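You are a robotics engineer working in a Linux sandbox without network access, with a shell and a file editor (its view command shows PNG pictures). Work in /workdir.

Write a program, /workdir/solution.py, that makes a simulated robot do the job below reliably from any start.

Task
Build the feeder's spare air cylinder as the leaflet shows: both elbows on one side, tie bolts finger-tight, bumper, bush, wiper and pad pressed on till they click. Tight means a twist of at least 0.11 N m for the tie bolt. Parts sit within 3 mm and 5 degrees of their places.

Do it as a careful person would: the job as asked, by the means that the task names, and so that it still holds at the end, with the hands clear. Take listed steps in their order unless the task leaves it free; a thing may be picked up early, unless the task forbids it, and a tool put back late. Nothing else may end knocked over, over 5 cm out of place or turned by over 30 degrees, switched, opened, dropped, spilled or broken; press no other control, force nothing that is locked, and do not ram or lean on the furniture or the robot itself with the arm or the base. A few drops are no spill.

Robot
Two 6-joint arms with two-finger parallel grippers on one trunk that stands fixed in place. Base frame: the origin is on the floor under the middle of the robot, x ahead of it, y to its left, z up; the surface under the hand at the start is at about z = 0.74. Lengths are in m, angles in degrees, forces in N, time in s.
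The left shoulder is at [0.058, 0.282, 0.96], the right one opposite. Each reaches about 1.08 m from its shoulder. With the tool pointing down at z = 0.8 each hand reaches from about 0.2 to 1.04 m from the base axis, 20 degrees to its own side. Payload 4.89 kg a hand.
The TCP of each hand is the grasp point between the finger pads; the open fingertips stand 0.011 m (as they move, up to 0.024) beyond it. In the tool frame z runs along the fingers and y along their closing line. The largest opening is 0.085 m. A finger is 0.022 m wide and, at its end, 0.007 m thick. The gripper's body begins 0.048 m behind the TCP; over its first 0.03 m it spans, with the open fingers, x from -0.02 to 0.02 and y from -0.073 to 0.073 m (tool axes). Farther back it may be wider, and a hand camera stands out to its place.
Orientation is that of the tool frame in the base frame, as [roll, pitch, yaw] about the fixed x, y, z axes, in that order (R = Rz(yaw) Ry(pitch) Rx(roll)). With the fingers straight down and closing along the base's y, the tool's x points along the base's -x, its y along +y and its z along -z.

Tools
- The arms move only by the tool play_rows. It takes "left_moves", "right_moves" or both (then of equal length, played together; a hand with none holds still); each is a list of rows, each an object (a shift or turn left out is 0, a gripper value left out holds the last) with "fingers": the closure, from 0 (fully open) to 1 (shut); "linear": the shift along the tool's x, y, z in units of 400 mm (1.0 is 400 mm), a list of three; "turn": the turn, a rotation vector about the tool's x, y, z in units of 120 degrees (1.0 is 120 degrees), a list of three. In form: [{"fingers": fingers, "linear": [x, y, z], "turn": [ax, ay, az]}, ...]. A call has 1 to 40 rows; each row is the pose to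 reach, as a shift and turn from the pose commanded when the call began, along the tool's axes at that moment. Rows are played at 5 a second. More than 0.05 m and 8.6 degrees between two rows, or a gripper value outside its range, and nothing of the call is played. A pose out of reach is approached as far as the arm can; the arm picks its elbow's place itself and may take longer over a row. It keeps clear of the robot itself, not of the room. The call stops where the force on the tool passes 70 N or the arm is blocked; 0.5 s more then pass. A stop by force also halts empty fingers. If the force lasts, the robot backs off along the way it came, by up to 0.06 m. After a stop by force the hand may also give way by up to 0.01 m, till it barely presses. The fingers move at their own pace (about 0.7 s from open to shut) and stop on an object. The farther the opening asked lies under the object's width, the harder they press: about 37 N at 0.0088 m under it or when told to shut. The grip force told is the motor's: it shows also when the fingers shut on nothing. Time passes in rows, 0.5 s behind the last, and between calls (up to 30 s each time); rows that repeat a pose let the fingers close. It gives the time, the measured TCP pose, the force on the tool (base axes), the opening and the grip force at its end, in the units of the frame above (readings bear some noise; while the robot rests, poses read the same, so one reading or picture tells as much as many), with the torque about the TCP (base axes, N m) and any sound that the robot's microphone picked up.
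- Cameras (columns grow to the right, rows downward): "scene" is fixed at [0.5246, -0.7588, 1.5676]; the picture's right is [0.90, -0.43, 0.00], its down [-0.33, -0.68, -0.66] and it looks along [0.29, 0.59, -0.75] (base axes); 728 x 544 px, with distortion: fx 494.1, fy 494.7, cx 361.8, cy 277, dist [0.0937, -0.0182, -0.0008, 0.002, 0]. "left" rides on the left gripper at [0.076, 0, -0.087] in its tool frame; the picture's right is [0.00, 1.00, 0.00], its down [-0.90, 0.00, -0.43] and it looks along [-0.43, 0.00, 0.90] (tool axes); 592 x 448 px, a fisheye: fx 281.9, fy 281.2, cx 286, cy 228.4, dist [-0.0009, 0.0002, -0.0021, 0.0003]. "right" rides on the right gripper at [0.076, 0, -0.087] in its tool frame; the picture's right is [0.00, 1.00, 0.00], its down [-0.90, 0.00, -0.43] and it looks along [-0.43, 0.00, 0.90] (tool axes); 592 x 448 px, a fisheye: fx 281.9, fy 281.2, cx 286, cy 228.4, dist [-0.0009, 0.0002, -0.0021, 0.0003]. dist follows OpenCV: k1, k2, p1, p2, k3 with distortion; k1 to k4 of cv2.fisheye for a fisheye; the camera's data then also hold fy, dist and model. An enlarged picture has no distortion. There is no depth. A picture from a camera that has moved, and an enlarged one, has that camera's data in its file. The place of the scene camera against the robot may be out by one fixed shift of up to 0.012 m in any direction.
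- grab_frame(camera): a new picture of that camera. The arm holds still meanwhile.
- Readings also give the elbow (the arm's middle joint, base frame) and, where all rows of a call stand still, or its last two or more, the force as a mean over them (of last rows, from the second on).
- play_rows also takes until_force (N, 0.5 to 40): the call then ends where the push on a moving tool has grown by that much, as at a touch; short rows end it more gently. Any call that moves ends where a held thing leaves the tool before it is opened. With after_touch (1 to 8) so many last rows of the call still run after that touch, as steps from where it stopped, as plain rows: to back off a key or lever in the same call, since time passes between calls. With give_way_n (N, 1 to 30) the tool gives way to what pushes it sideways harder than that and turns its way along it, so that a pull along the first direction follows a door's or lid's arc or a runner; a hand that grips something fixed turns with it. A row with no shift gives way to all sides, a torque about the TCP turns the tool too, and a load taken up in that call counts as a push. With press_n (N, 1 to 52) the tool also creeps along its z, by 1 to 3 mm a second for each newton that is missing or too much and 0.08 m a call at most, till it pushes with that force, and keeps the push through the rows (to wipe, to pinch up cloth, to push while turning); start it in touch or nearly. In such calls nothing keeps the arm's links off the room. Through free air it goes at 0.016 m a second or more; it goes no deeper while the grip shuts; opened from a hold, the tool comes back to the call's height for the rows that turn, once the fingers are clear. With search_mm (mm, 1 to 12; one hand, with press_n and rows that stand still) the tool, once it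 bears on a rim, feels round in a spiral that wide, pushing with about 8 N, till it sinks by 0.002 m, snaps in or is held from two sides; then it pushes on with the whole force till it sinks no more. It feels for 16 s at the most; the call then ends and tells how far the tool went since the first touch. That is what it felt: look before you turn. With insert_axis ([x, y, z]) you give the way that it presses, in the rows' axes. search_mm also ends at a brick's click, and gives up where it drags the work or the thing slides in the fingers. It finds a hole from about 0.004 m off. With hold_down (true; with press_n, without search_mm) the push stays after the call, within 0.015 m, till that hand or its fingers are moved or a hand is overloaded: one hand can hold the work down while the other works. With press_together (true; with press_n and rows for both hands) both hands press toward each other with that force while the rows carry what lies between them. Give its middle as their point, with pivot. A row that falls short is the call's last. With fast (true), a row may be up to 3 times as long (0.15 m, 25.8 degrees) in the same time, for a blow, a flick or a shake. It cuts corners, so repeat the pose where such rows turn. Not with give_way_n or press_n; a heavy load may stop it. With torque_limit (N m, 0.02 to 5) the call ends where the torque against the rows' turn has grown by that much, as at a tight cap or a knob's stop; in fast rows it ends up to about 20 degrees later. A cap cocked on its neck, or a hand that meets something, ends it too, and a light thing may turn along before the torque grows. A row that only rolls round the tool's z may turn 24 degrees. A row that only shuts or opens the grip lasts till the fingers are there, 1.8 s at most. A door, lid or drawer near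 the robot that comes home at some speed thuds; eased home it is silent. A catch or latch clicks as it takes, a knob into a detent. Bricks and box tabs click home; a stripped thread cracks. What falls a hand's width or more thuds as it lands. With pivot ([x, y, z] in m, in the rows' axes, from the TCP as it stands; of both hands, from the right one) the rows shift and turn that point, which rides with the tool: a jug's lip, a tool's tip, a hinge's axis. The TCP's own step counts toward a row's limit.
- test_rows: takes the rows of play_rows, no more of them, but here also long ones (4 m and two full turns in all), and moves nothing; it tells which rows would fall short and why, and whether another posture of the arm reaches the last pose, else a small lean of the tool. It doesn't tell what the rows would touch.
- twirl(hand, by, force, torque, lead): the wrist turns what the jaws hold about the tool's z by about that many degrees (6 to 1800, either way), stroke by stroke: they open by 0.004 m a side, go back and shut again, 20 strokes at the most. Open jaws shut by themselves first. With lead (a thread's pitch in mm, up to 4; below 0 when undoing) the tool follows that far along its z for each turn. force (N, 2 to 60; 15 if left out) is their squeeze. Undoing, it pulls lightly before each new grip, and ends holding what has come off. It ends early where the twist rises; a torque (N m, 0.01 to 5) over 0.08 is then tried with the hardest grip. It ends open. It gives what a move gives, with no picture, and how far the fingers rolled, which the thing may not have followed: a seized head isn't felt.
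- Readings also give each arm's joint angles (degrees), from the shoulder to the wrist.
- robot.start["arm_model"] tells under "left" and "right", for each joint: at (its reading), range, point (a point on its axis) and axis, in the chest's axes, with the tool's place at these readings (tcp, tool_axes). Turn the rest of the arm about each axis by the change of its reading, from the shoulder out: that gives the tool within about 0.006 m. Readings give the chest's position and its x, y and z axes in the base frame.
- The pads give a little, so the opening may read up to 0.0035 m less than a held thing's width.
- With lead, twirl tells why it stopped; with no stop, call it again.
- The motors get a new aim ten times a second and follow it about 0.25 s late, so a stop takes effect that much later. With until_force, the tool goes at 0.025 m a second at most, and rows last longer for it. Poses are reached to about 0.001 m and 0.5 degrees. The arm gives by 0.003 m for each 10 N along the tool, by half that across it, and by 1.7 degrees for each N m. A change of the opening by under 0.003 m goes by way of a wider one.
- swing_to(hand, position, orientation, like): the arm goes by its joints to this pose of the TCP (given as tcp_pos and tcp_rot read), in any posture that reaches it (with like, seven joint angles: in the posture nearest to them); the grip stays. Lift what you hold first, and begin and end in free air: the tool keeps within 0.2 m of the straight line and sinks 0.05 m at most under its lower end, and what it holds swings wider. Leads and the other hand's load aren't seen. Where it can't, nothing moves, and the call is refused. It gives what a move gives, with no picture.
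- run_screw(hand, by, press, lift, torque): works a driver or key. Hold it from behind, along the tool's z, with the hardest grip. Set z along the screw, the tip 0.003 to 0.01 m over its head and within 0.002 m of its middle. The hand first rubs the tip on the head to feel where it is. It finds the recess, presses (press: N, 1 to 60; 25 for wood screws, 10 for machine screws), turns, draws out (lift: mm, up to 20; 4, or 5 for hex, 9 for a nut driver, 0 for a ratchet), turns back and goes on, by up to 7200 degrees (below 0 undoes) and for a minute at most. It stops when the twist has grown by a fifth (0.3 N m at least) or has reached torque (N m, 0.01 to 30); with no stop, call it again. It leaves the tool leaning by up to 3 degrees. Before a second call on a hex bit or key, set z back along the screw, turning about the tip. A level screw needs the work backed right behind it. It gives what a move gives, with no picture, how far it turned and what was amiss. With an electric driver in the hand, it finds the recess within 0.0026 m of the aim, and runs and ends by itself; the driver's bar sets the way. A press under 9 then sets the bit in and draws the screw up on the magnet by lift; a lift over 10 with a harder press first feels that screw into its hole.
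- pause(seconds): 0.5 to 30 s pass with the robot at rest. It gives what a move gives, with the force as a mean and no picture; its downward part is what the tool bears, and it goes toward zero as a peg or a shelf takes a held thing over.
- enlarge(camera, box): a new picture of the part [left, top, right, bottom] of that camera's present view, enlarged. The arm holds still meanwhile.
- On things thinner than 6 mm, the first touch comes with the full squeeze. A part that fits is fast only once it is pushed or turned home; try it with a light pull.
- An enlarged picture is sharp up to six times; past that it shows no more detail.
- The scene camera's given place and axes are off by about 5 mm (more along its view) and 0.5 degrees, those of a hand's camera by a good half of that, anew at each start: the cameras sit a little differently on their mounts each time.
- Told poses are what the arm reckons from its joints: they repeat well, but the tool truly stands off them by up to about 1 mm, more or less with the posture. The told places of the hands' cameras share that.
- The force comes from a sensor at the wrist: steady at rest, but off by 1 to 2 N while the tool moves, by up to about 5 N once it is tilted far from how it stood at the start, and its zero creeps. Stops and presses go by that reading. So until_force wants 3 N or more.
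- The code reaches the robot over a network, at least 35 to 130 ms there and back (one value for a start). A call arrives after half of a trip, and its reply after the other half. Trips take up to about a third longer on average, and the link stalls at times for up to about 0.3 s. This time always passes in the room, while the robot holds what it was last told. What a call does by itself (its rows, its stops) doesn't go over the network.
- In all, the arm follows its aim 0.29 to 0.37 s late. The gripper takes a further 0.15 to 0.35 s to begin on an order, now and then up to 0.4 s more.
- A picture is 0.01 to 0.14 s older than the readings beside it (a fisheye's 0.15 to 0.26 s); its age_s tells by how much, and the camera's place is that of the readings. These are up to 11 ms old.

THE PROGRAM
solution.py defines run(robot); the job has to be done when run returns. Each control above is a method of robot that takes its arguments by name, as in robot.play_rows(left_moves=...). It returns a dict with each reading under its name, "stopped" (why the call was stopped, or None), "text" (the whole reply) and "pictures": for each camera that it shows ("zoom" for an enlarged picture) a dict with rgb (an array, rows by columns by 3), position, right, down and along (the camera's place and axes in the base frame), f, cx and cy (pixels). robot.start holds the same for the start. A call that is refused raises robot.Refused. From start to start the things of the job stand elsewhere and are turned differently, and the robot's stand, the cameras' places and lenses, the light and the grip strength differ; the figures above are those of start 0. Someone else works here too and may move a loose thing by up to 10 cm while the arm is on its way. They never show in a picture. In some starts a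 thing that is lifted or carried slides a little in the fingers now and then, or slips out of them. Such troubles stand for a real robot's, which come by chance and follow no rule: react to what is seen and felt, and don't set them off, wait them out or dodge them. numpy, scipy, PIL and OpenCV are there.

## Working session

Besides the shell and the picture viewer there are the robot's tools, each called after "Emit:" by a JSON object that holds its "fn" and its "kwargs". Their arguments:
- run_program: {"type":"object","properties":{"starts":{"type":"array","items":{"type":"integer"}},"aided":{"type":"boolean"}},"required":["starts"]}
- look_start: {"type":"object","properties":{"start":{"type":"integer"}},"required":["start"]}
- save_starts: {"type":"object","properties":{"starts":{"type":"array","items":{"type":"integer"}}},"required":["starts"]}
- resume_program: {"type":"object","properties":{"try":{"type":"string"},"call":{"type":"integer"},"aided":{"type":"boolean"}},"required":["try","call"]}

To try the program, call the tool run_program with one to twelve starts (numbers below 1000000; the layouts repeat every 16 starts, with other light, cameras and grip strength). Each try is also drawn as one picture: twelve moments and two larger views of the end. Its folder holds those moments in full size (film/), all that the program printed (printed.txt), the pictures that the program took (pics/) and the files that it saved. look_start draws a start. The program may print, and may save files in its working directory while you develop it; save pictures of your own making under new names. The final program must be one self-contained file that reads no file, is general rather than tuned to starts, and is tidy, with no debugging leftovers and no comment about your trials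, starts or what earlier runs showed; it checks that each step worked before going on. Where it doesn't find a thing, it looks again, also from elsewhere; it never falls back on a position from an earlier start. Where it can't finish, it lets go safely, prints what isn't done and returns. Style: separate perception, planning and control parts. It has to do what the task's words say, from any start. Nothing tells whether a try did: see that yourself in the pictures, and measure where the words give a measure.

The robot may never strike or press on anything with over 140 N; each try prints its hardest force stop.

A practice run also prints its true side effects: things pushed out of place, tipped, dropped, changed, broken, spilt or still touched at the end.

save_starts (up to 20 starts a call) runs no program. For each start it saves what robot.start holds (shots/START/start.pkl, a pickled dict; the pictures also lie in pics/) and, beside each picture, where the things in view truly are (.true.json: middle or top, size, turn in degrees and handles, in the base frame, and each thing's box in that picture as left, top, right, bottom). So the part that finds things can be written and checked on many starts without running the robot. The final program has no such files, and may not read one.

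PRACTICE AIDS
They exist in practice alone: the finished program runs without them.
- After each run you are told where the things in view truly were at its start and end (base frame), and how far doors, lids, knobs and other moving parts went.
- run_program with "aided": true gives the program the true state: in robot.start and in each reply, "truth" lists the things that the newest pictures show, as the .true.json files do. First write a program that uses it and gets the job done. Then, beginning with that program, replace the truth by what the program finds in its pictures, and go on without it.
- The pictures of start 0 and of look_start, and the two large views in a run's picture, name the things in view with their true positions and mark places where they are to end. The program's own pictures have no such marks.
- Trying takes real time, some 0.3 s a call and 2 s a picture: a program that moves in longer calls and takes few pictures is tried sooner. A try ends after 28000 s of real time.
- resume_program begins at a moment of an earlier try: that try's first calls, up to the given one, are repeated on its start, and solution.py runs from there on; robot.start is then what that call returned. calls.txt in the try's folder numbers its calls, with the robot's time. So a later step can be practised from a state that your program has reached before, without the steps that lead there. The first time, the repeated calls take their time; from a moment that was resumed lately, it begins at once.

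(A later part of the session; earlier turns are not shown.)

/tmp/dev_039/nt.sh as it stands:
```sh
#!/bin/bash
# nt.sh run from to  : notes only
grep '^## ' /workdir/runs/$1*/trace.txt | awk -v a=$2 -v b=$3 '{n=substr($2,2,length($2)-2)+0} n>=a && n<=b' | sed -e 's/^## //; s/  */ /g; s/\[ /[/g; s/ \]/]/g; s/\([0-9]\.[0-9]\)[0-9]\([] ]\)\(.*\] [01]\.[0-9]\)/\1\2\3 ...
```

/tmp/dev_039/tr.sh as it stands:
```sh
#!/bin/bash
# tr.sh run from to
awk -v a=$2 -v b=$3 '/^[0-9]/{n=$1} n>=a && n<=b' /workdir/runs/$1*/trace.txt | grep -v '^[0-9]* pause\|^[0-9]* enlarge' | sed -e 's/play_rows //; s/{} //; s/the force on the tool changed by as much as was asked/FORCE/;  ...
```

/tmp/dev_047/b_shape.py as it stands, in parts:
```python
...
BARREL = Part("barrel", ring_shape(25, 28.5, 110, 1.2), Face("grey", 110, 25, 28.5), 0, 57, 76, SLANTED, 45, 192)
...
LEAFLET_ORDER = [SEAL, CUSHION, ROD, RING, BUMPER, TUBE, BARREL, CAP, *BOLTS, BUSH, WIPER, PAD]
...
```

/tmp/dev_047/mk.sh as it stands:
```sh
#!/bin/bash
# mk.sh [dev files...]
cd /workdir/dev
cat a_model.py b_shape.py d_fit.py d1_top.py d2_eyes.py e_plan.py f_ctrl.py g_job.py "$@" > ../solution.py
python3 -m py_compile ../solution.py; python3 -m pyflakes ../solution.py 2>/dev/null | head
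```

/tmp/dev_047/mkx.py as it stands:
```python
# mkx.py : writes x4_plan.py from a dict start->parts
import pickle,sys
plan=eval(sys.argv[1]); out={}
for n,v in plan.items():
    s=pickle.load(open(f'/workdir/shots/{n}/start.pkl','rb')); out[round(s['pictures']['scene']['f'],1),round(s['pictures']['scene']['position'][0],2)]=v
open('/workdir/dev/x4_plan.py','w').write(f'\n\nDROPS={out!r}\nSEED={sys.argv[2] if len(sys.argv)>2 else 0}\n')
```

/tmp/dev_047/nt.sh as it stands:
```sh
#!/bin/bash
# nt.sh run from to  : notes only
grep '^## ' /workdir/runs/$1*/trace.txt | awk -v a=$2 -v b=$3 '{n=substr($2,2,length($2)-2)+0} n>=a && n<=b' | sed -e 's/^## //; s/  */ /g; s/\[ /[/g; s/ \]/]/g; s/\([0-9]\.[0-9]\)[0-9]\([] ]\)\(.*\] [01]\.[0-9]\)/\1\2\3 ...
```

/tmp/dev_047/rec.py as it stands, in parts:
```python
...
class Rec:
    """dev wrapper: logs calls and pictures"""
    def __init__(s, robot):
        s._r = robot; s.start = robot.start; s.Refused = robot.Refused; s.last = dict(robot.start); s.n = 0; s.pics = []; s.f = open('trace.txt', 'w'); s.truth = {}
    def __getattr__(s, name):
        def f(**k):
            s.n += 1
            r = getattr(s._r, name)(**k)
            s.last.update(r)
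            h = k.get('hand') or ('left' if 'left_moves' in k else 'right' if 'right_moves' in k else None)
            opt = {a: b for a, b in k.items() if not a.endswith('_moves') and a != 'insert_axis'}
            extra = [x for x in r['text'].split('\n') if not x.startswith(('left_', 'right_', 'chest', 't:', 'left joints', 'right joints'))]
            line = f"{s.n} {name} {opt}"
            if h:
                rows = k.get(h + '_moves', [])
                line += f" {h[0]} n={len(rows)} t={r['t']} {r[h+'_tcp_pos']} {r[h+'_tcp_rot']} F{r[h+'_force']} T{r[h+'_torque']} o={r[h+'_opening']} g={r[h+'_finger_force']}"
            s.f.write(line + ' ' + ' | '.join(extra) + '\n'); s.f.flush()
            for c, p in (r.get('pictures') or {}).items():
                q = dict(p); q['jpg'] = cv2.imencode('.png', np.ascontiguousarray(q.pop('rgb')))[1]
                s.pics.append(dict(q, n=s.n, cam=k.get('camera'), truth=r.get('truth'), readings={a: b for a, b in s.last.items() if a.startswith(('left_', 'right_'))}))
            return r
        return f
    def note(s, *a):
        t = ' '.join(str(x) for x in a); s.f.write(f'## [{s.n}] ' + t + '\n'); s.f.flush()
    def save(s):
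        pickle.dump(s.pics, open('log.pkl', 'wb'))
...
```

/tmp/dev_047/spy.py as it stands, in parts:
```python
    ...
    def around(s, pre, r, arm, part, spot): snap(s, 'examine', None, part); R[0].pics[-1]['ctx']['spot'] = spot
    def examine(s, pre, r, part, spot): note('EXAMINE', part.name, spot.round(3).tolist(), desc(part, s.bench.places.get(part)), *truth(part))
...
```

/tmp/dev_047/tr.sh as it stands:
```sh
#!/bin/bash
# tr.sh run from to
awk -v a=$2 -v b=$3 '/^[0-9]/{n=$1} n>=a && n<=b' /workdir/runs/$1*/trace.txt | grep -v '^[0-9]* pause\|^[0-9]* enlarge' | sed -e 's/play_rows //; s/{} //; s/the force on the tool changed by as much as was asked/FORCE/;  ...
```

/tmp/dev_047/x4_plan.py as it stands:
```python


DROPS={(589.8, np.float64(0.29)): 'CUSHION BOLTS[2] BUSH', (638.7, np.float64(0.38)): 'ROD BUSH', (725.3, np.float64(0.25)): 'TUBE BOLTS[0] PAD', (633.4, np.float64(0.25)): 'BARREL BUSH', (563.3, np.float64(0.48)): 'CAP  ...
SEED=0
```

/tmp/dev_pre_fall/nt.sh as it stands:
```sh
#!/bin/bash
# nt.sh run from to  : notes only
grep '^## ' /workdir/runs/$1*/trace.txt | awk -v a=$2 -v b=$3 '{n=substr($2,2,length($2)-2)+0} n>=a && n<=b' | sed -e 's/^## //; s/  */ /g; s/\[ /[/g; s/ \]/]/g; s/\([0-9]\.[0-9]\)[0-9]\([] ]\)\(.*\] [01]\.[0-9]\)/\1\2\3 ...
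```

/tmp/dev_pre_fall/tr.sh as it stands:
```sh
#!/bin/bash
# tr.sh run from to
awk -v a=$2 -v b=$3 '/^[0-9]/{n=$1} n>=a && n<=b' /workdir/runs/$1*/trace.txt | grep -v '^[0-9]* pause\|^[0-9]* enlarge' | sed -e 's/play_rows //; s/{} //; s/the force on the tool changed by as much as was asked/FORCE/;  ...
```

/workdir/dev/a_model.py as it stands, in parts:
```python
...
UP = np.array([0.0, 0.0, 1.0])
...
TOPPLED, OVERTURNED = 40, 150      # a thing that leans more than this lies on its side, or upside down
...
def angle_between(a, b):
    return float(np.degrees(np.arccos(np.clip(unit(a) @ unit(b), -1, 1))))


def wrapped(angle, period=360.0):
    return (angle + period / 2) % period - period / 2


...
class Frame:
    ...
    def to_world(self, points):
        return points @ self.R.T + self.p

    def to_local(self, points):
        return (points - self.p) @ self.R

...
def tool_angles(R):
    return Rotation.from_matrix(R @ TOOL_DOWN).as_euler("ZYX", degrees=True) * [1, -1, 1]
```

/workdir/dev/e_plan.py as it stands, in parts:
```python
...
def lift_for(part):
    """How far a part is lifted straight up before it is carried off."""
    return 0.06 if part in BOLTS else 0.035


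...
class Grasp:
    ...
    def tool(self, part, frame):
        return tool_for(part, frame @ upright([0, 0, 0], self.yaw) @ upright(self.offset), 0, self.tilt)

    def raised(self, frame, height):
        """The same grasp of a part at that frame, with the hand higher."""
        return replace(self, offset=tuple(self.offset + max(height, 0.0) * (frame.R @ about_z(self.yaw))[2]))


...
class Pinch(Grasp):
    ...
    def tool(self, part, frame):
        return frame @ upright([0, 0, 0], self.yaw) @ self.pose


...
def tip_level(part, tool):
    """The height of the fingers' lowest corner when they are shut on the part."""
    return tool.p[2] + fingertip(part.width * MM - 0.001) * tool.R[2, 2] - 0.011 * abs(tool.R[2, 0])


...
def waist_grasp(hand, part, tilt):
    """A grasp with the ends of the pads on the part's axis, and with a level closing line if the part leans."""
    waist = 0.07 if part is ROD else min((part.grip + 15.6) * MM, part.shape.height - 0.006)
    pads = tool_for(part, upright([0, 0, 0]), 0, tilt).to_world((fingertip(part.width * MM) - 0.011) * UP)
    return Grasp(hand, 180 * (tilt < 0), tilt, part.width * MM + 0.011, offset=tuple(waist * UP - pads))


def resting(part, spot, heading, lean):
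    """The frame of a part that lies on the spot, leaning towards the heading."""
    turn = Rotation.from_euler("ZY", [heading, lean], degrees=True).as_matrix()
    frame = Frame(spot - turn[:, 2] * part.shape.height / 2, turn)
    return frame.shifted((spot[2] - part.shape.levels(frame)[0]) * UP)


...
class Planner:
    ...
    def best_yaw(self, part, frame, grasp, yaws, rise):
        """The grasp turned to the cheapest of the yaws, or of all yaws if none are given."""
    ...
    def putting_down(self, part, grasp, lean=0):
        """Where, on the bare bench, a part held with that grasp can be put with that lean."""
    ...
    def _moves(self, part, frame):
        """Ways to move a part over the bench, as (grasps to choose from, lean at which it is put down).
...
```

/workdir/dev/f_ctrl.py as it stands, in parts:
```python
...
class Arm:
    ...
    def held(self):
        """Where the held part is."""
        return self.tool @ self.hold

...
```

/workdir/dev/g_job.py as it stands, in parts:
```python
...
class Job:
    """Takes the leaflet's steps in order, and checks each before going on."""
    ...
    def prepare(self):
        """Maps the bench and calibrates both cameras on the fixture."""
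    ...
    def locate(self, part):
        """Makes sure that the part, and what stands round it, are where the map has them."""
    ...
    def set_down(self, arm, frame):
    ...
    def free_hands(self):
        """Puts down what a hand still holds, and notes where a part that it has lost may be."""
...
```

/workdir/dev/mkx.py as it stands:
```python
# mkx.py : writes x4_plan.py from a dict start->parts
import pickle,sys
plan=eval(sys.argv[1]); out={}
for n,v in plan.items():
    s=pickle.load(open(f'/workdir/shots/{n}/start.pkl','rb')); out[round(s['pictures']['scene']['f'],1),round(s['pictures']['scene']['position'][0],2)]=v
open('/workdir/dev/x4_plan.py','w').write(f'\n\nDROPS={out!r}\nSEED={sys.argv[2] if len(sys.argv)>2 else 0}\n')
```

```bash
cd /workdir; cat > dev/x7.py <<'EOF'


def _build(s):
    pics = s.eyes.robot.start['pictures']; note = s.eyes.robot.note
    names = DROPS[round(pics['scene']['f'], 1), round(pics['scene']['position'][0], 2)].split()
    rng = np.random.default_rng(int(abs(pics['scene']['position'][0]) * 1e4) + SEED)
    s.prepare(); P = s.planner; b = s.bench
    for part in map(eval, names):
        try:
            f = b.places[part]; hand = 'left' if f.p[1] > 0 else 'right'
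            take = P.best_yaw(part, f, waist_grasp(hand, part, 45).raised(f, b.height + 0.002 - tip_level(part, waist_grasp(hand, part, 45).tool(part, f))), None, lift_for(part))
            place = P.putting_down(part, take, 90)
            s.set_down(s.take(part, take), place)
            for kind in ('across', 'end', 'across' if part.slender or part is BARREL else 'oblique', 'end' if part.slender else 'oblique'):
                s.strays.add(part)
                if not s.examine(part, place.to_world(part.shape.heart)): print('  rolled off'); s.locate(part)
                f = b.places[part]
                print(f'{part.name} lean {f.lean:.0f} off {np.linalg.norm(f.to_world(part.shape.heart) - place.to_world(part.shape.heart)) * 1000:.0f}')
                if f.lean < TOPPLED: break
                pinches, lean = list(P._moves(part, f))[-1]
                def ang(g): return abs(wrapped(angle_between(g.tool(part, f).R[:, 1], f.axis * [1, 1, 0]), 180))
                pinches = [g for g in pinches if g and g.cost < 6 and kind == ('end' if ang(g) < 5 else 'across' if ang(g) > 85 else 'oblique')]
                if not pinches: continue
                g = pinches[rng.integers(len(pinches))]; tool = g.tool(part, f)
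                new = P.putting_down(part, g, lean)
                if not new: print('  no put'); continue
                print(f'  {kind} {ang(g):.0f} w {g.opening * 1000 - 8:.0f} tilt {tool_angles(tool.R)[1]:.0f} at {f.to_local(tool.to_world(.02 * UP))[2] * 1000:.0f} tip {(tip_level(part, tool) - .74) * 1000:.0f}')
                try:
                    arm = s.take(part, g); o = arm.opening
                    s.eyes.around(arm, part, arm.held.to_world(part.shape.heart))
                    s.set_down(arm, new); place = new; print(f'  ok {o * 1000:.0f}')
                except Trouble as t:
                    print('  TROUBLE', t); s.free_hands(); place = f
        except Trouble as t: print('GAVE UP', part.name, t)
        except AttributeError as t: print('GAVE UP', part.name, t)
Job.build = _build
EOF
python3 dev/mkx.py "{16:'BOLTS[0] PAD',17:'ROD BUSH',18:'TUBE BOLTS[3]',19:'BUSH PAD',20:'CUSHION BARREL',21:'ROD TUBE'}" 1; dev/mk.sh rec.py x4_plan.py x7.py spy.py
```

```text
(no output)
```

Emit:
{"fn": "run_program", "kwargs": {"starts": [16,17,18,19,20,21], "aided": true}}

```text
start 16: the program ran to its end; ended at 283 s after 112 calls; force stops 0; side effects: none; picture: runs/048_start16/film.png
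truly, at the start (base frame, m): green seal middle [0.752, 0.35, 0.76], turned -84.0 degrees; black cushion middle [0.728, -0.164, 0.746], turned -51.0 degrees; piston rod middle [0.866, 0.105, 0.833], turned -145.0 degrees; brown sensing ring middle [0.76, 0.27, 0.762], turned -84.0 degrees; white stop tube middle [0.706, 0.064, 0.751], turned -139.0 degrees; barrel middle [0.92, -0.18, 0.795], turned 167.0 degrees; front cap middle [0.76, -0.509, 0.761], turned 7.0 degrees; orange bumper middle [0.767, 0.201, 0.762], turned -84.0 degrees; flanged bush middle [0.953, -0.372, 0.754], turned -175.0 degrees; blue wiper middle [0.773, 0.141, 0.762], turned -84.0 degrees; red pusher pad middle [0.573, -0.178, 0.751], turned -144.0 degrees; tie bolt middle [0.797, -0.264, 0.831], turned -109.0 degrees; tie bolt middle [0.782, -0.306, 0.831], turned -109.0 degrees; tie bolt middle [0.767, -0.349, 0.831], turned -109.0 degrees; tie bolt middle [0.753, -0.391, 0.831], turned -109.0 degrees; bolt holder middle [0.774, -0.325, 0.765], turned -109.0 degrees
truly, at the end (base frame, m): green seal middle [0.752, 0.35, 0.76], turned -84.0 degrees; black cushion middle [0.728, -0.164, 0.746], turned -51.0 degrees; piston rod middle [0.866, 0.105, 0.833], turned -145.0 degrees; brown sensing ring middle [0.76, 0.27, 0.762], turned -84.0 degrees; white stop tube middle [0.706, 0.064, 0.751], turned -139.0 degrees; barrel middle [0.92, -0.18, 0.795], turned 167.0 degrees; front cap middle [0.76, -0.509, 0.761], turned 7.0 degrees; orange bumper middle [0.767, 0.201, 0.762], turned -84.0 degrees; flanged bush middle [0.953, -0.372, 0.754], turned -175.0 degrees; blue wiper middle [0.773, 0.141, 0.762], turned -84.0 degrees; red pusher pad middle [0.573, -0.178, 0.751], turned -144.0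 degrees; tie bolt middle [0.798, -0.265, 0.831], turned -110.0 degrees; tie bolt middle [0.782, -0.306, 0.831], turned -109.0 degrees; tie bolt middle [0.767, -0.349, 0.831], turned -109.0 degrees; tie bolt middle [0.753, -0.391, 0.831], turned -109.0 degrees
[107] GAVE UP tie bolt 1 'NoneType' object has no attribute 'shifted'
[109] GAVE UP red pusher pad the tie bolt 1 left the fingers
[111] Not done: the green seal is not fitted; the black cushion is not fitted; the piston rod is not fitted; the brown sensing ring is not fitted; the orange bumper is not fitted; the white stop tube is not fitted; the barrel is not fitted; the front cap is not fitted; the tie bolt 1 is not fitted; the tie bolt 2 is not fitted; the tie bolt 3 is not fitted; the tie bolt 4 is not fitted; the flanged bush is not fitted; the blue wiper is not fitted; the red pusher pad is not fitted.
[112] calls 112 real 281 cpu 85

start 17: the program ran to its end; ended at 560 s after 235 calls; force stops 0; side effects: none; picture: runs/048_start17/film.png
truly, at the start (base frame, m): green seal middle [0.695, 0.458, 0.76], turned -80.0 degrees; black cushion middle [0.892, 0.488, 0.746], turned -174.0 degrees; piston rod middle [0.653, 0.151, 0.833], turned 67.0 degrees; brown sensing ring middle [0.709, 0.379, 0.762], turned -80.0 degrees; white stop tube middle [0.958, 0.118, 0.751], turned -98.0 degrees; barrel middle [0.693, -0.223, 0.795], turned -179.0 degrees; front cap middle [0.588, -0.187, 0.761], turned 56.0 degrees; orange bumper middle [0.721, 0.31, 0.762], turned -80.0 degrees; flanged bush middle [0.752, -0.408, 0.754], turned 45.0 degrees; blue wiper middle [0.731, 0.251, 0.762], turned -80.0 degrees; red pusher pad middle [0.957, -0.294, 0.751], turned 166.0 degrees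; tie bolt middle [0.79, -0.109, 0.831], turned -68.0 degrees; tie bolt middle [0.806, -0.151, 0.831], turned -68.0 degrees; tie bolt middle [0.823, -0.193, 0.831], turned -68.0 degrees; tie bolt middle [0.839, -0.234, 0.831], turned -68.0 degrees; peg board middle [0.712, 0.36, 0.751], turned -80.0 degrees
truly, at the end (base frame, m): green seal middle [0.695, 0.458, 0.76], turned -80.0 degrees; black cushion middle [0.892, 0.488, 0.746], turned -174.0 degrees; piston rod middle [0.601, -0.373, 0.757], turned 144.0 degrees; brown sensing ring middle [0.709, 0.379, 0.762], turned -80.0 degrees; white stop tube middle [0.958, 0.118, 0.751], turned -98.0 degrees; barrel middle [0.693, -0.223, 0.795], turned -179.0 degrees; front cap middle [0.588, -0.187, 0.761], turned 56.0 degrees; orange bumper middle [0.721, 0.31, 0.762], turned -80.0 degrees; flanged bush middle [0.752, -0.408, 0.754], turned 45.0 degrees; blue wiper middle [0.731, 0.251, 0.762], turned -80.0 degrees; red pusher pad middle [0.957, -0.294, 0.751], turned 166.0 degrees; tie bolt middle [0.79, -0.109, 0.831], turned -68.0 degrees; tie bolt middle [0.806, -0.151, 0.831], turned -68.0 degrees; tie bolt middle [0.823, -0.193, 0.831], turned -68.0 degrees; tie bolt middle [0.839, -0.234, 0.831], turned -68.0 degrees
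[92] piston rod lean 96 off 20
[92]   across 90 w 49 tilt -0 at 18 tip 16
[109]   ok 48
[128] piston rod lean 96 off 5
[128]   end 0 w 17 tilt -0 at 17 tip 37
[145]   ok 17
[164] piston rod lean 96 off 2
[164]   across 90 w 16 tilt -0 at 66 tip 14
[182]   ok 16
[201] piston rod lean 96 off 0
[201]   end 0 w 17 tilt -0 at 17 tip 35
[218]   ok 17
[226] GAVE UP flanged bush 'NoneType' object has no attribute 'shifted'
[234] Not done: the green seal is not fitted; the black cushion is not fitted; the piston rod is not fitted; the brown sensing ring is not fitted; the orange bumper is not fitted; the white stop tube is not fitted; the barrel is not fitted; the front cap is not fitted; the tie bolt 1 is not fitted; the tie bolt 2 is not fitted; the tie bolt 3 is not fitted; the tie bolt 4 is not fitted; the flanged bush is not fitted; the blue wiper is not fitted; the red pusher pad is not fitted.
[235] calls 235 real 672 cpu 255

start 18: the program ran to its end; ended at 219 s after 92 calls; force stops 0; side effects: none; picture: runs/048_start18/film.png
truly, at the start (base frame, m): green seal middle [0.665, 0.404, 0.76], turned -89.0 degrees; black cushion middle [0.86, 0.206, 0.746], turned -37.0 degrees; piston rod middle [0.76, 0.196, 0.833], turned 129.0 degrees; brown sensing ring middle [0.666, 0.324, 0.762], turned -89.0 degrees; white stop tube middle [0.578, 0.252, 0.751], turned -138.0 degrees; barrel middle [0.838, 0.094, 0.795], turned -168.0 degrees; front cap middle [0.581, -0.133, 0.761], turned -80.0 degrees; orange bumper middle [0.667, 0.254, 0.762], turned -89.0 degrees; flanged bush middle [0.656, -0.321, 0.754], turned -159.0 degrees; blue wiper middle [0.668, 0.194, 0.762], turned -89.0 degrees; red pusher pad middle [0.53, -0.01, 0.751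], turned 37.0 degrees; tie bolt middle [0.794, -0.094, 0.831], turned -70.0 degrees; tie bolt middle [0.809, -0.137, 0.831], turned -70.0 degrees; tie bolt middle [0.825, -0.179, 0.831], turned -70.0 degrees; tie bolt middle [0.841, -0.221, 0.831], turned -70.0 degrees; peg board middle [0.666, 0.304, 0.751], turned -89.0 degrees
truly, at the end (base frame, m): green seal middle [0.665, 0.404, 0.76], turned -89.0 degrees; black cushion middle [0.86, 0.206, 0.746], turned -37.0 degrees; piston rod middle [0.76, 0.196, 0.833], turned 129.0 degrees; brown sensing ring middle [0.666, 0.324, 0.762], turned -89.0 degrees; white stop tube middle [0.578, 0.252, 0.751], turned -139.0 degrees; barrel middle [0.838, 0.094, 0.795], turned -168.0 degrees; front cap middle [0.581, -0.133, 0.761], turned -80.0 degrees; orange bumper middle [0.667, 0.254, 0.762], turned -89.0 degrees; flanged bush middle [0.656, -0.321, 0.754], turned -159.0 degrees; blue wiper middle [0.668, 0.194, 0.762], turned -89.0 degrees; red pusher pad middle [0.53, -0.01, 0.751], turned 37.0 degrees; tie bolt middle [0.794, -0.094, 0.831], turned -70.0 degrees; tie bolt middle [0.809, -0.137, 0.831], turned -70.0 degrees; tie bolt middle [0.825, -0.179, 0.831], turned -70.0 degrees; tie bolt middle [0.841, -0.221, 0.831], turned -72.0 degrees
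[68] GAVE UP white stop tube 'NoneType' object has no attribute 'shifted'
[77] GAVE UP tie bolt 4 'NoneType' object has no attribute 'shifted'
[91] Not done: the green seal is not fitted; the black cushion is not fitted; the piston rod is not fitted; the brown sensing ring is not fitted; the orange bumper is not fitted; the white stop tube is not fitted; the barrel is not fitted; the front cap is not fitted; the tie bolt 1 is not fitted; the tie bolt 2 is not fitted; the tie bolt 3 is not fitted; the tie bolt 4 is not fitted; the flanged bush is not fitted; the blue wiper is not fitted; the red pusher pad is not fitted.
[92] calls 92 real 228 cpu 51

start 19: the program ran to its end; ended at 169 s after 72 calls; force stops 0; side effects: none; picture: runs/048_start19/film.png
truly, at the start (base frame, m): green seal middle [0.717, 0.354, 0.76], turned -90.0 degrees; black cushion middle [0.716, 0.08, 0.746], turned -79.0 degrees; piston rod middle [0.866, -0.033, 0.833], turned -67.0 degrees; brown sensing ring middle [0.716, 0.274, 0.762], turned -90.0 degrees; white stop tube middle [0.921, 0.081, 0.751], turned -46.0 degrees; barrel middle [0.595, -0.003, 0.795], turned -41.0 degrees; front cap middle [0.584, -0.223, 0.761], turned 145.0 degrees; orange bumper middle [0.716, 0.204, 0.762], turned -90.0 degrees; flanged bush middle [0.62, -0.121, 0.754], turned -98.0 degrees; blue wiper middle [0.715, 0.144, 0.762], turned -90.0 degrees; red pusher pad middle [0.635, -0.414, 0.751], turned 110.0 degrees; tie bolt middle [0.866, -0.168, 0.831], turned -75.0 degrees; tie bolt middle [0.878, -0.211, 0.831], turned -75.0 degrees; tie bolt middle [0.889, -0.255, 0.831], turned -75.0 degrees; tie bolt middle [0.901, -0.298, 0.831], turned -75.0 degrees; peg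 board middle [0.716, 0.254, 0.751], turned -90.0 degrees
truly, at the end (base frame, m): green seal middle [0.717, 0.354, 0.76], turned -90.0 degrees; black cushion middle [0.716, 0.08, 0.746], turned -79.0 degrees; piston rod middle [0.866, -0.033, 0.833], turned -67.0 degrees; brown sensing ring middle [0.716, 0.274, 0.762], turned -90.0 degrees; white stop tube middle [0.921, 0.081, 0.751], turned -46.0 degrees; barrel middle [0.595, -0.003, 0.795], turned -41.0 degrees; front cap middle [0.584, -0.223, 0.761], turned 145.0 degrees; orange bumper middle [0.716, 0.204, 0.762], turned -90.0 degrees; flanged bush middle [0.62, -0.121, 0.754], turned -105.0 degrees; blue wiper middle [0.715, 0.144, 0.762], turned -90.0 degrees; red pusher pad middle [0.635, -0.414, 0.751], turned 110.0 degrees; tie bolt middle [0.866, -0.168, 0.831], turned -75.0 degrees; tie bolt middle [0.878, -0.211, 0.831], turned -75.0 degrees; tie bolt middle [0.889, -0.255, 0.831], turned -75.0 degrees; tie bolt middle [0.901, -0.298, 0.831], turned -75.0 degrees
[67] GAVE UP flanged bush 'NoneType' object has no attribute 'shifted'
[69] GAVE UP red pusher pad the flanged bush left the fingers
[71] Not done: the green seal is not fitted; the black cushion is not fitted; the piston rod is not fitted; the brown sensing ring is not fitted; the orange bumper is not fitted; the white stop tube is not fitted; the barrel is not fitted; the front cap is not fitted; the tie bolt 1 is not fitted; the tie bolt 2 is not fitted; the tie bolt 3 is not fitted; the tie bolt 4 is not fitted; the flanged bush is not fitted; the blue wiper is not fitted; the red pusher pad is not fitted.
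[72] calls 72 real 182 cpu 48

start 20: the program ran to its end; ended at 507 s after 202 calls; force stops 0; side effects: none; picture: runs/048_start20/film.png
truly, at the start (base frame, m): green seal middle [0.737, 0.332, 0.76], turned -100.0 degrees; black cushion middle [0.77, -0.151, 0.746], turned -62.0 degrees; piston rod middle [0.98, 0.271, 0.833], turned -13.0 degrees; brown sensing ring middle [0.722, 0.253, 0.762], turned -100.0 degrees; white stop tube middle [0.831, 0.381, 0.751], turned 145.0 degrees; barrel middle [0.866, 0.078, 0.795], turned 29.0 degrees; front cap middle [0.784, -0.528, 0.761], turned -105.0 degrees; orange bumper middle [0.71, 0.184, 0.762], turned -100.0 degrees; flanged bush middle [0.743, -0.216, 0.754], turned 159.0 degrees; blue wiper middle [0.699, 0.125, 0.762], turned -100.0 degrees; red pusher pad middle [0.766, -0.289, 0.751], turned -35.0 degrees; tie bolt middle [0.894, -0.119, 0.831], turned -64.0 degrees; tie bolt middle [0.914, -0.159, 0.831], turned -64.0 degrees; tie bolt middle [0.933, -0.2, 0.831], turned -64.0 degrees; tie bolt middle [0.953, -0.24, 0.831], turned -64.0 degrees; peg board middle [0.719, 0.233, 0.751], turned -100.0 degrees
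truly, at the end (base frame, m): green seal middle [0.737, 0.332, 0.76], turned -100.0 degrees; black cushion middle [0.771, -0.152, 0.746], turned -61.0 degrees; piston rod middle [0.98, 0.271, 0.833], turned -13.0 degrees; brown sensing ring middle [0.722, 0.253, 0.762], turned -100.0 degrees; white stop tube middle [0.831, 0.381, 0.751], turned 145.0 degrees; barrel middle [0.542, 0.25, 0.768], turned 90.0 degrees; front cap middle [0.784, -0.528, 0.761], turned -105.0 degrees; orange bumper middle [0.71, 0.184, 0.762], turned -100.0 degrees; flanged bush middle [0.743, -0.216, 0.754], turned 159.0 degrees; blue wiper middle [0.699, 0.125, 0.762], turned -100.0 degrees; red pusher pad middle [0.766, -0.289, 0.751], turned -35.0 degrees; tie bolt middle [0.894, -0.119, 0.831], turned -64.0 degrees; tie bolt middle [0.914, -0.159, 0.831], turned -64.0 degrees; tie bolt middle [0.933, -0.2, 0.831], turned -64.0 degrees; tie bolt middle [0.953, -0.24, 0.831], turned -64.0 degrees
[67] GAVE UP black cushion 'NoneType' object has no attribute 'shifted'
[102] barrel lean 90 off 1
[102]   across 90 w 57 tilt -0 at 44 tip 15
[119]   ok 56
[138] barrel lean 90 off 1
[156] barrel lean 90 off 1
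[156]   across 90 w 57 tilt -0 at 66 tip 3
[173]   ok 56
[192] barrel lean 90 off 1
[201] Not done: the green seal is not fitted; the black cushion is not fitted; the piston rod is not fitted; the brown sensing ring is not fitted; the orange bumper is not fitted; the white stop tube is not fitted; the barrel is not fitted; the front cap is not fitted; the tie bolt 1 is not fitted; the tie bolt 2 is not fitted; the tie bolt 3 is not fitted; the tie bolt 4 is not fitted; the flanged bush is not fitted; the blue wiper is not fitted; the red pusher pad is not fitted.
[202] calls 202 real 655 cpu 198

start 21: the program ran to its end; ended at 555 s after 232 calls; force stops 0; side effects: none; picture: runs/048_start21/film.png
truly, at the start (base frame, m): green seal middle [0.63, 0.415, 0.76], turned -85.0 degrees; black cushion middle [0.839, -0.037, 0.746], turned 171.0 degrees; piston rod middle [0.493, 0.094, 0.833], turned 82.0 degrees; brown sensing ring middle [0.637, 0.335, 0.762], turned -85.0 degrees; white stop tube middle [0.746, 0.403, 0.751], turned 120.0 degrees; barrel middle [0.541, -0.016, 0.795], turned -130.0 degrees; front cap middle [0.427, -0.135, 0.761], turned -50.0 degrees; orange bumper middle [0.643, 0.265, 0.762], turned -85.0 degrees; flanged bush middle [0.73, -0.265, 0.754], turned -34.0 degrees; blue wiper middle [0.648, 0.206, 0.762], turned -85.0 degrees; red pusher pad middle [0.873, -0.19, 0.751], turned 8.0 degrees; tie bolt middle [0.769, -0.023, 0.831], turned -105.0 degrees; tie bolt middle [0.757, -0.066, 0.831], turned -105.0 degrees; tie bolt middle [0.746, -0.11, 0.831], turned -105.0 degrees; tie bolt middle [0.735, -0.153, 0.831], turned -105.0 degrees; peg board middle [0.639, 0.315, 0.751], turned -85.0 degrees
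truly, at the end (base frame, m): green seal middle [0.63, 0.415, 0.76], turned -85.0 degrees; black cushion middle [0.839, -0.037, 0.746], turned 171.0 degrees; piston rod middle [0.574, -0.246, 0.757], turned -4.0 degrees; brown sensing ring middle [0.637, 0.335, 0.762], turned -85.0 degrees; white stop tube middle [0.746, 0.403, 0.751], turned 120.0 degrees; barrel middle [0.541, -0.016, 0.795], turned -130.0 degrees; front cap middle [0.427, -0.135, 0.761], turned -50.0 degrees; orange bumper middle [0.643, 0.265, 0.762], turned -85.0 degrees; flanged bush middle [0.73, -0.265, 0.754], turned -34.0 degrees; blue wiper middle [0.648, 0.206, 0.762], turned -85.0 degrees; red pusher pad middle [0.873, -0.19, 0.751], turned 8.0 degrees; tie bolt middle [0.769, -0.023, 0.831], turned -105.0 degrees; tie bolt middle [0.757, -0.066, 0.831], turned -105.0 degrees; tie bolt middle [0.746, -0.11, 0.831], turned -105.0 degrees; tie bolt middle [0.735, -0.153, 0.831], turned -105.0 degrees
[92] piston rod lean 96 off 5
[92]   across 90 w 16 tilt -0 at 109 tip 9
[107]   ok 16
[126] piston rod lean 96 off 2
[126]   end 0 w 17 tilt -0 at 17 tip 36
[143]   ok 17
[162] piston rod lean 96 off 1
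[162]   across 90 w 16 tilt -0 at 109 tip 9
[178]   ok 16
[197] piston rod lean 96 off 2
[197]   end 0 w 17 tilt -0 at 17 tip 36
[214]   ok 17
[223] GAVE UP white stop tube 'NoneType' object has no attribute 'shifted'
[231] Not done: the green seal is not fitted; the black cushion is not fitted; the piston rod is not fitted; the brown sensing ring is not fitted; the orange bumper is not fitted; the white stop tube is not fitted; the barrel is not fitted; the front cap is not fitted; the tie bolt 1 is not fitted; the tie bolt 2 is not fitted; the tie bolt 3 is not fitted; the tie bolt 4 is not fitted; the flanged bush is not fitted; the blue wiper is not fitted; the red pusher pad is not fitted.
[232] calls 232 real 669 cpu 255
```

```bash
cd /workdir; python3 - <<'EOF'
s=open('dev/x7.py').read()
a=s.index("            take = P.best_yaw"); b=s.index("            place = P.putting_down(part, take, 90)")
s=s[:a]+'''            g = waist_grasp(hand, part, 45)
            for q in (f, resting(part, b.height * UP, 0, 90)): g = g.raised(q, b.height + 0.002 - tip_level(part, g.tool(part, q)))
            take = P.best_yaw(part, f, g, None, lift_for(part))
'''+s[b:]
s=s.replace("except AttributeError as t: print('GAVE UP', part.name, t)","except AttributeError as t: print('GAVE UP', part.name, t); s.free_hands()\n    b.fitted.update(LEAFLET_ORDER)")
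open('dev/x7.py','w').write(s)
EOF
python3 dev/mkx.py "{16:'BOLTS[0] PAD BUSH',18:'TUBE BOLTS[3] PAD',19:'BUSH CUSHION TUBE'}" 1; dev/mk.sh rec.py x4_plan.py x7.py spy.py
```

```text
(no output)
```

Emit:
{"fn": "run_program", "kwargs": {"starts": [16,18,19], "aided": true}}

```text
start 16: the program ran to its end; ended at 1303 s after 514 calls; force stops 0; side effects: none; picture: runs/049_start16/film.png
truly, at the start (base frame, m): green seal middle [0.752, 0.35, 0.76], turned -84.0 degrees; black cushion middle [0.728, -0.164, 0.746], turned -51.0 degrees; piston rod middle [0.866, 0.105, 0.833], turned -145.0 degrees; brown sensing ring middle [0.76, 0.27, 0.762], turned -84.0 degrees; white stop tube middle [0.706, 0.064, 0.751], turned -139.0 degrees; barrel middle [0.92, -0.18, 0.795], turned 167.0 degrees; front cap middle [0.76, -0.509, 0.761], turned 7.0 degrees; orange bumper middle [0.767, 0.201, 0.762], turned -84.0 degrees; flanged bush middle [0.953, -0.372, 0.754], turned -175.0 degrees; blue wiper middle [0.773, 0.141, 0.762], turned -84.0 degrees; red pusher pad middle [0.573, -0.178, 0.751], turned -144.0 degrees; tie bolt middle [0.797, -0.264, 0.831], turned -109.0 degrees; tie bolt middle [0.782, -0.306, 0.831], turned -109.0 degrees; tie bolt middle [0.767, -0.349, 0.831], turned -109.0 degrees; tie bolt middle [0.753, -0.391, 0.831], turned -109.0 degrees; bolt holder middle [0.774, -0.325, 0.765], turned -109.0 degrees
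truly, at the end (base frame, m): green seal middle [0.752, 0.35, 0.76], turned -84.0 degrees; black cushion middle [0.728, -0.164, 0.746], turned -51.0 degrees; piston rod middle [0.866, 0.105, 0.833], turned -145.0 degrees; brown sensing ring middle [0.76, 0.27, 0.762], turned -84.0 degrees; white stop tube middle [0.706, 0.064, 0.751], turned -139.0 degrees; barrel middle [0.92, -0.18, 0.795], turned 167.0 degrees; front cap middle [0.76, -0.509, 0.761], turned 7.0 degrees; orange bumper middle [0.767, 0.201, 0.762], turned -84.0 degrees; flanged bush middle [0.488, -0.168, 0.754], turned 77.0 degrees; blue wiper middle [0.773, 0.141, 0.762], turned -84.0 degrees; red pusher pad middle [0.581, 0.251, 0.76], turned -89.0 degrees; tie bolt middle [0.797, -0.264, 0.831], turned -109.0 degrees; tie bolt middle [0.611, -0.32, 0.745], turned 1.0 degrees; tie bolt middle [0.767, -0.349, 0.831], turned -109.0 degrees; tie bolt middle [0.753, -0.391, 0.831], turned -109.0 degrees
[131] tie bolt 1 lean 88 off 1
[131]   across 90 w 6 tilt -0 at 113 tip 2
[146]   ok 6
[165] tie bolt 1 lean 88 off 0
[165]   end 0 w 26 tilt -0 at 157 tip 11
[180]   ok 26
[199] tie bolt 1 lean 107 off 1
[199]   no put
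[217] tie bolt 1 lean 91 off 1
[251] red pusher pad lean 90 off 2
[251]   across 90 w 40 tilt -0 at 11 tip 16
[269]   ok 40
[288] red pusher pad lean 90 off 1
[288]   end 0 w 22 tilt 15 at 11 tip 5
[306]   ok 22
[325] red pusher pad lean 89 off 1
[325]   oblique 60 w 39 tilt -0 at 12 tip 4
[343]   ok 38
[362] red pusher pad lean 90 off 2
[362]   oblique 75 w 41 tilt -0 at 11 tip 16
[379]   ok 41
[414] flanged bush lean 79 off 3
[414]   across 90 w 30 tilt -0 at 20 tip 10
[432]   ok 29
[439] flanged bush lean 79 off 3
[439]   end 0 w 31 tilt 30 at 15 tip 10
[457]   ok 30
[476] flanged bush lean 80 off 4
[476]   oblique 45 w 38 tilt -0 at 10 tip 2
[493]   ok 38
[512] flanged bush lean 79 off 4
[512]   no put
[513] The cylinder is built.
[514] calls 514 real 1279 cpu 586

start 18: the program ran to its end; ended at 1635 s after 645 calls; force stops 0; side effects: none; picture: runs/049_start18/film.png
truly, at the start (base frame, m): green seal middle [0.665, 0.404, 0.76], turned -89.0 degrees; black cushion middle [0.86, 0.206, 0.746], turned -37.0 degrees; piston rod middle [0.76, 0.196, 0.833], turned 129.0 degrees; brown sensing ring middle [0.666, 0.324, 0.762], turned -89.0 degrees; white stop tube middle [0.578, 0.252, 0.751], turned -138.0 degrees; barrel middle [0.838, 0.094, 0.795], turned -168.0 degrees; front cap middle [0.581, -0.133, 0.761], turned -80.0 degrees; orange bumper middle [0.667, 0.254, 0.762], turned -89.0 degrees; flanged bush middle [0.656, -0.321, 0.754], turned -159.0 degrees; blue wiper middle [0.668, 0.194, 0.762], turned -89.0 degrees; red pusher pad middle [0.53, -0.01, 0.751], turned 37.0 degrees; tie bolt middle [0.794, -0.094, 0.831], turned -70.0 degrees; tie bolt middle [0.809, -0.137, 0.831], turned -70.0 degrees; tie bolt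 middle [0.825, -0.179, 0.831], turned -70.0 degrees; tie bolt middle [0.841, -0.221, 0.831], turned -70.0 degrees; peg board middle [0.666, 0.304, 0.751], turned -89.0 degrees
truly, at the end (base frame, m): green seal middle [0.665, 0.404, 0.76], turned -89.0 degrees; black cushion middle [0.86, 0.206, 0.746], turned -37.0 degrees; piston rod middle [0.76, 0.196, 0.833], turned 129.0 degrees; brown sensing ring middle [0.666, 0.324, 0.762], turned -89.0 degrees; white stop tube middle [0.503, 0.256, 0.754], turned 0.0 degrees; barrel middle [0.838, 0.094, 0.795], turned -168.0 degrees; front cap middle [0.581, -0.133, 0.761], turned -80.0 degrees; orange bumper middle [0.667, 0.254, 0.762], turned -89.0 degrees; flanged bush middle [0.656, -0.321, 0.754], turned -159.0 degrees; blue wiper middle [0.668, 0.194, 0.762], turned -89.0 degrees; red pusher pad middle [0.506, -0.31, 0.756], turned -78.0 degrees; tie bolt middle [0.794, -0.094, 0.831], turned -70.0 degrees; tie bolt middle [0.809, -0.137, 0.831], turned -70.0 degrees; tie bolt middle [0.825, -0.179, 0.831], turned -70.0 degrees; tie bolt middle [0.494, -0.31, 0.745], turned -3.0 degrees
[94] white stop tube lean 90 off 5
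[94]   across 90 w 27 tilt -0 at 6 tip 4
[96]   TROUBLE there is no clear way for the hand
[114] white stop tube lean 90 off 0
[114]   end 0 w 22 tilt -0 at 11 tip 4
[131]   ok 22
[150] white stop tube lean 90 off 1
[150]   oblique 75 w 31 tilt -0 at 6 tip 3
[167]   ok 26
[186] white stop tube lean 90 off 3
[186]   oblique 30 w 32 tilt -0 at 8 tip 3
[203]   ok 22
[236] tie bolt 4 lean 88 off 2
[236]   across 90 w 6 tilt -0 at 103 tip 2
[251]   ok 6
[270] tie bolt 4 lean 88 off 1
[270]   end 0 w 26 tilt -0 at 157 tip 11
[282]   TROUBLE the tie bolt 4 left the fingers
[302]   rolled off
[341] tie bolt 4 lean 88 off 155
[341]   across 90 w 6 tilt -0 at 52 tip 2
[357]   ok 6
[376]   rolled off
[468] tie bolt 4 lean 88 off 3
[468]   end 0 w 26 tilt 30 at 157 tip 11
[484]   ok 26
[518] red pusher pad lean 90 off 3
[518]   across 90 w 40 tilt -0 at 3 tip 16
[529]   TROUBLE the red pusher pad left the fingers
[549]   rolled off
[587] red pusher pad lean 180 off 35
[587]   end 0 w 26 tilt -0 at 2 tip 18
[606]   ok 26
[625] red pusher pad lean 162 off 6
[625]   no put
[643] red pusher pad lean 162 off 6
[643]   no put
[644] The cylinder is built.
[645] calls 645 real 1566 cpu 730

start 19: the program ran to its end; ended at 908 s after 381 calls; force stops 0; side effects: none; picture: runs/049_start19/film.png
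truly, at the start (base frame, m): green seal middle [0.717, 0.354, 0.76], turned -90.0 degrees; black cushion middle [0.716, 0.08, 0.746], turned -79.0 degrees; piston rod middle [0.866, -0.033, 0.833], turned -67.0 degrees; brown sensing ring middle [0.716, 0.274, 0.762], turned -90.0 degrees; white stop tube middle [0.921, 0.081, 0.751], turned -46.0 degrees; barrel middle [0.595, -0.003, 0.795], turned -41.0 degrees; front cap middle [0.584, -0.223, 0.761], turned 145.0 degrees; orange bumper middle [0.716, 0.204, 0.762], turned -90.0 degrees; flanged bush middle [0.62, -0.121, 0.754], turned -98.0 degrees; blue wiper middle [0.715, 0.144, 0.762], turned -90.0 degrees; red pusher pad middle [0.635, -0.414, 0.751], turned 110.0 degrees; tie bolt middle [0.866, -0.168, 0.831], turned -75.0 degrees; tie bolt middle [0.878, -0.211, 0.831], turned -75.0 degrees; tie bolt middle [0.889, -0.255, 0.831], turned -75.0 degrees; tie bolt middle [0.901, -0.298, 0.831], turned -75.0 degrees; peg board middle [0.716, 0.254, 0.751], turned -90.0 degrees
truly, at the end (base frame, m): green seal middle [0.717, 0.354, 0.76], turned -90.0 degrees; black cushion middle [0.716, 0.08, 0.746], turned -79.0 degrees; piston rod middle [0.866, -0.033, 0.833], turned -67.0 degrees; brown sensing ring middle [0.716, 0.274, 0.762], turned -90.0 degrees; white stop tube middle [0.649, -0.323, 0.753], turned -60.0 degrees; barrel middle [0.595, -0.003, 0.795], turned -41.0 degrees; front cap middle [0.584, -0.223, 0.761], turned 145.0 degrees; orange bumper middle [0.716, 0.204, 0.762], turned -90.0 degrees; flanged bush middle [0.738, -0.292, 0.754], turned -61.0 degrees; blue wiper middle [0.715, 0.144, 0.762], turned -90.0 degrees; red pusher pad middle [0.635, -0.414, 0.751], turned 110.0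 degrees; tie bolt middle [0.866, -0.168, 0.831], turned -75.0 degrees; tie bolt middle [0.878, -0.211, 0.831], turned -75.0 degrees; tie bolt middle [0.889, -0.255, 0.831], turned -75.0 degrees; tie bolt middle [0.901, -0.298, 0.831], turned -75.0 degrees
[93] flanged bush lean 79 off 18
[93]   across 90 w 30 tilt -0 at 13 tip 4
[110]   ok 29
[129] flanged bush lean 78 off 3
[129]   end 0 w 31 tilt -0 at 14 tip 10
[146]   ok 30
[165] flanged bush lean 80 off 4
[165]   oblique 45 w 38 tilt -0 at 15 tip 9
[180]   ok 38
[199] flanged bush lean 79 off 3
[199]   oblique 30 w 37 tilt -0 at 12 tip 9
[216]   ok 38
[216] GAVE UP black cushion 'NoneType' object has no attribute 'tilt'
[251] white stop tube lean 90 off 1
[251]   across 90 w 27 tilt -0 at 16 tip 9
[269]   ok 26
[288] white stop tube lean 90 off 1
[288]   end 0 w 22 tilt -0 at 11 tip 16
[305]   ok 22
[324] white stop tube lean 90 off 2
[324]   oblique 15 w 28 tilt 30 at 11 tip 4
[342]   ok 22
[361] white stop tube lean 90 off 3
[361]   oblique 60 w 34 tilt -0 at 16 tip 4
[379]   ok 34
[380] The cylinder is built.
[381] calls 381 real 931 cpu 397
```

```bash
cd /workdir; dev/nt.sh 049_start16 160 220 200; echo; dev/nt.sh 049_start18 90 100 200;  dev/tr.sh 049_start18 91 96 200; dev/tr.sh 049_start18 277 282 260; dev/nt.sh 049_start18 341 470 200;  dev/tr.sh 049_start18 525 529 260
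```

```text
[165] EXAMINE tie bolt 1 [0.646, -0.258, 0.747] mid=[0.609, -0.32, 0.745] lean=88 head=59 ([0.609, -0.32, 0.745], 88)
[165] PRINT tie bolt 1 lean 88 off 0
[165] PRINT end 0 w 26 tilt -0 at 157 tip 11
[169] seen tie bolt 1 r [-31. -0. -0.] d=[0.2 -0.12 -0.21] r=[-0.01 -0. 0.] 0.72
[178] peck [0. 0.] d=[0.91 -1.51 -0.01] r=[-0.22 -0.22 -0.2] [0.3, 0.7, -0.4] 0
[180] PRINT ok 26
[199] EXAMINE tie bolt 1 [0.61, -0.248, 0.747] mid=[0.607, -0.316, 0.769] lean=107 head=-92 ([0.611, -0.32, 0.745], 88)
[199] PRINT tie bolt 1 lean 107 off 1
[199] PRINT no put
[217] EXAMINE tie bolt 1 [0.61, -0.248, 0.747] mid=[0.611, -0.319, 0.75] lean=91 head=-90 ([0.611, -0.32, 0.745], 88)
[217] PRINT tie bolt 1 lean 91 off 1

[94] EXAMINE white stop tube [0.514, 0.256, 0.754] mid=[0.515, 0.251, 0.753] lean=90 head=180 ([0.515, 0.252, 0.753], 90)
[94] PRINT white stop tube lean 90 off 5
[94] PRINT across 90 w 27 tilt -0 at 6 tip 4
[96] PRINT TROUBLE there is no clear way for the hand
92 l n=9 t=196.7 [0.5132, 0.253, 0.8198] [180.0, 0.2, 80.2] F[-0.3, 0.5, 0.8] T[-0.08, -0.03, -0.01] o=0.0851 g=0.2 
## [94] EXAMINE white stop tube [0.514, 0.256, 0.754] mid=[0.515, 0.251, 0.753] lean=90 head=180 ([0.515, 0.252, 0.753], 90)
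## [94] PRINT white stop tube lean 90 off 5
## [94] PRINT   across 90 w 27 tilt -0 at 6 tip 4
95 l n=25 t=233.5 [0.3595, 0.3006, 1.1] [180.0, 0.0, 179.8] F[-0.3, 0.5, 0.5] T[-0.09, -0.01, -0.04] o=0.0851 g=0.0 
96 r n=1 t=235.4 [0.3603, -0.4801, 1.0996] [179.8, 0.2, 179.9] F[-0.1, 0.2, 0.2] T[-0.02, -0.02, -0.01] o=0.0356 g=0.0 
## [96] PRINT   TROUBLE there is no clear way for the hand
277 {'uf': 4.5} l n=4 t=682.9 [0.574, -0.2466, 0.7753] [179.8, 0.0, 120.0] F[0.0, -0.3, 0.8] T[0.01, 0.0, -0.01] o=0.0343 g=0.0 
278 l n=1 t=684.2 [0.5742, -0.2456, 0.7754] [179.8, 0.0, 120.0] F[-0.5, -0.7, 0.4] T[0.08, -0.06, -0.03] o=0.0261 g=41.9 
279 {'uf': 6} l n=12 t=687.3 [0.5742, -0.2463, 0.8354] [179.8, 0.0, 120.0] F[-0.1, -0.2, -0.7] T[-0.02, -0.02, -0.02] o=0.0261 g=41.2 
282 l n=20 t=691.0 [0.5686, 0.004, 0.8647] [-179.0, 0.4, 108.6] F[0.1, -1.3, 0.6] T[0.13, 0.04, -0.03] o=0.0 g=31.0 stopped in row 10: the held thing left the tool (sync)
## [282] PRINT   TROUBLE the tie bolt 4 left the fingers
[341] EXAMINE tie bolt 4 [0.55, -0.096, 0.747] mid=[0.478, -0.101, 0.745] lean=88 head=4 ([0.478, -0.101, 0.746], 88)
[341] PRINT tie bolt 4 lean 88 off 155
[341] PRINT across 90 w 6 tilt -0 at 52 tip 2
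[346] seen tie bolt 4 l [4. -0. 0.] d=[-0.2 -0.29 -0.82] r=[-0. -0. 0.] 0.71
[355] peck [0. 0.] d=[3.34 0.16 0.26] r=[-0.12 -0.46 -0.1] [-0.2, 0.1, 1.6] 0
[357] PRINT ok 6
[376] EXAMINE tie bolt 4 [0.55, 0.41, 0.747] None ([0.479, 0.412, 0.746], 88)
[376] PRINT rolled off
[395] survey missing ['tie bolt 4'] changed []
[414] EXAMINE tie bolt 4 [0.55, 0.414, 0.747] None ([0.479, 0.412, 0.746], 88)
[432] EXAMINE tie bolt 4 [0.868, 0.066, 0.747] None ([0.479, 0.412, 0.746], 88)
[450] EXAMINE tie bolt 4 [0.381, 0.412, 0.747] None ([0.479, 0.412, 0.746], 88)
[468] EXAMINE tie bolt 4 [0.551, 0.412, 0.747] mid=[0.479, 0.412, 0.745] lean=88 head=1 ([0.479, 0.412, 0.746], 88)
[468] PRINT tie bolt 4 lean 88 off 3
[468] PRINT end 0 w 26 tilt 30 at 157 tip 11
525 r n=1 t=1317.1 [0.5909, -0.244, 0.7789] [-179.9, 0.1, 150.4] F[-0.3, -0.2, 0.8] T[0.05, -0.06, 0.0] o=0.0399 g=41.3 
526 {'uf': 12} r n=8 t=1319.4 [0.5904, -0.2441, 0.8139] [-179.9, 0.1, 150.4] F[-0.3, -0.5, -0.1] T[0.07, -0.06, -0.01] o=0.0399 g=41.7 
529 r n=12 t=1324.5 [0.5894, -0.2533, 0.8135] [-180.0, 0.2, -150.1] F[-0.4, 0.4, 0.4] T[-0.06, -0.07, 0.02] o=0.0 g=32.0 stopped in row 12: the held thing left the tool (sync)
## [529] PRINT   TROUBLE the red pusher pad left the fingers
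```

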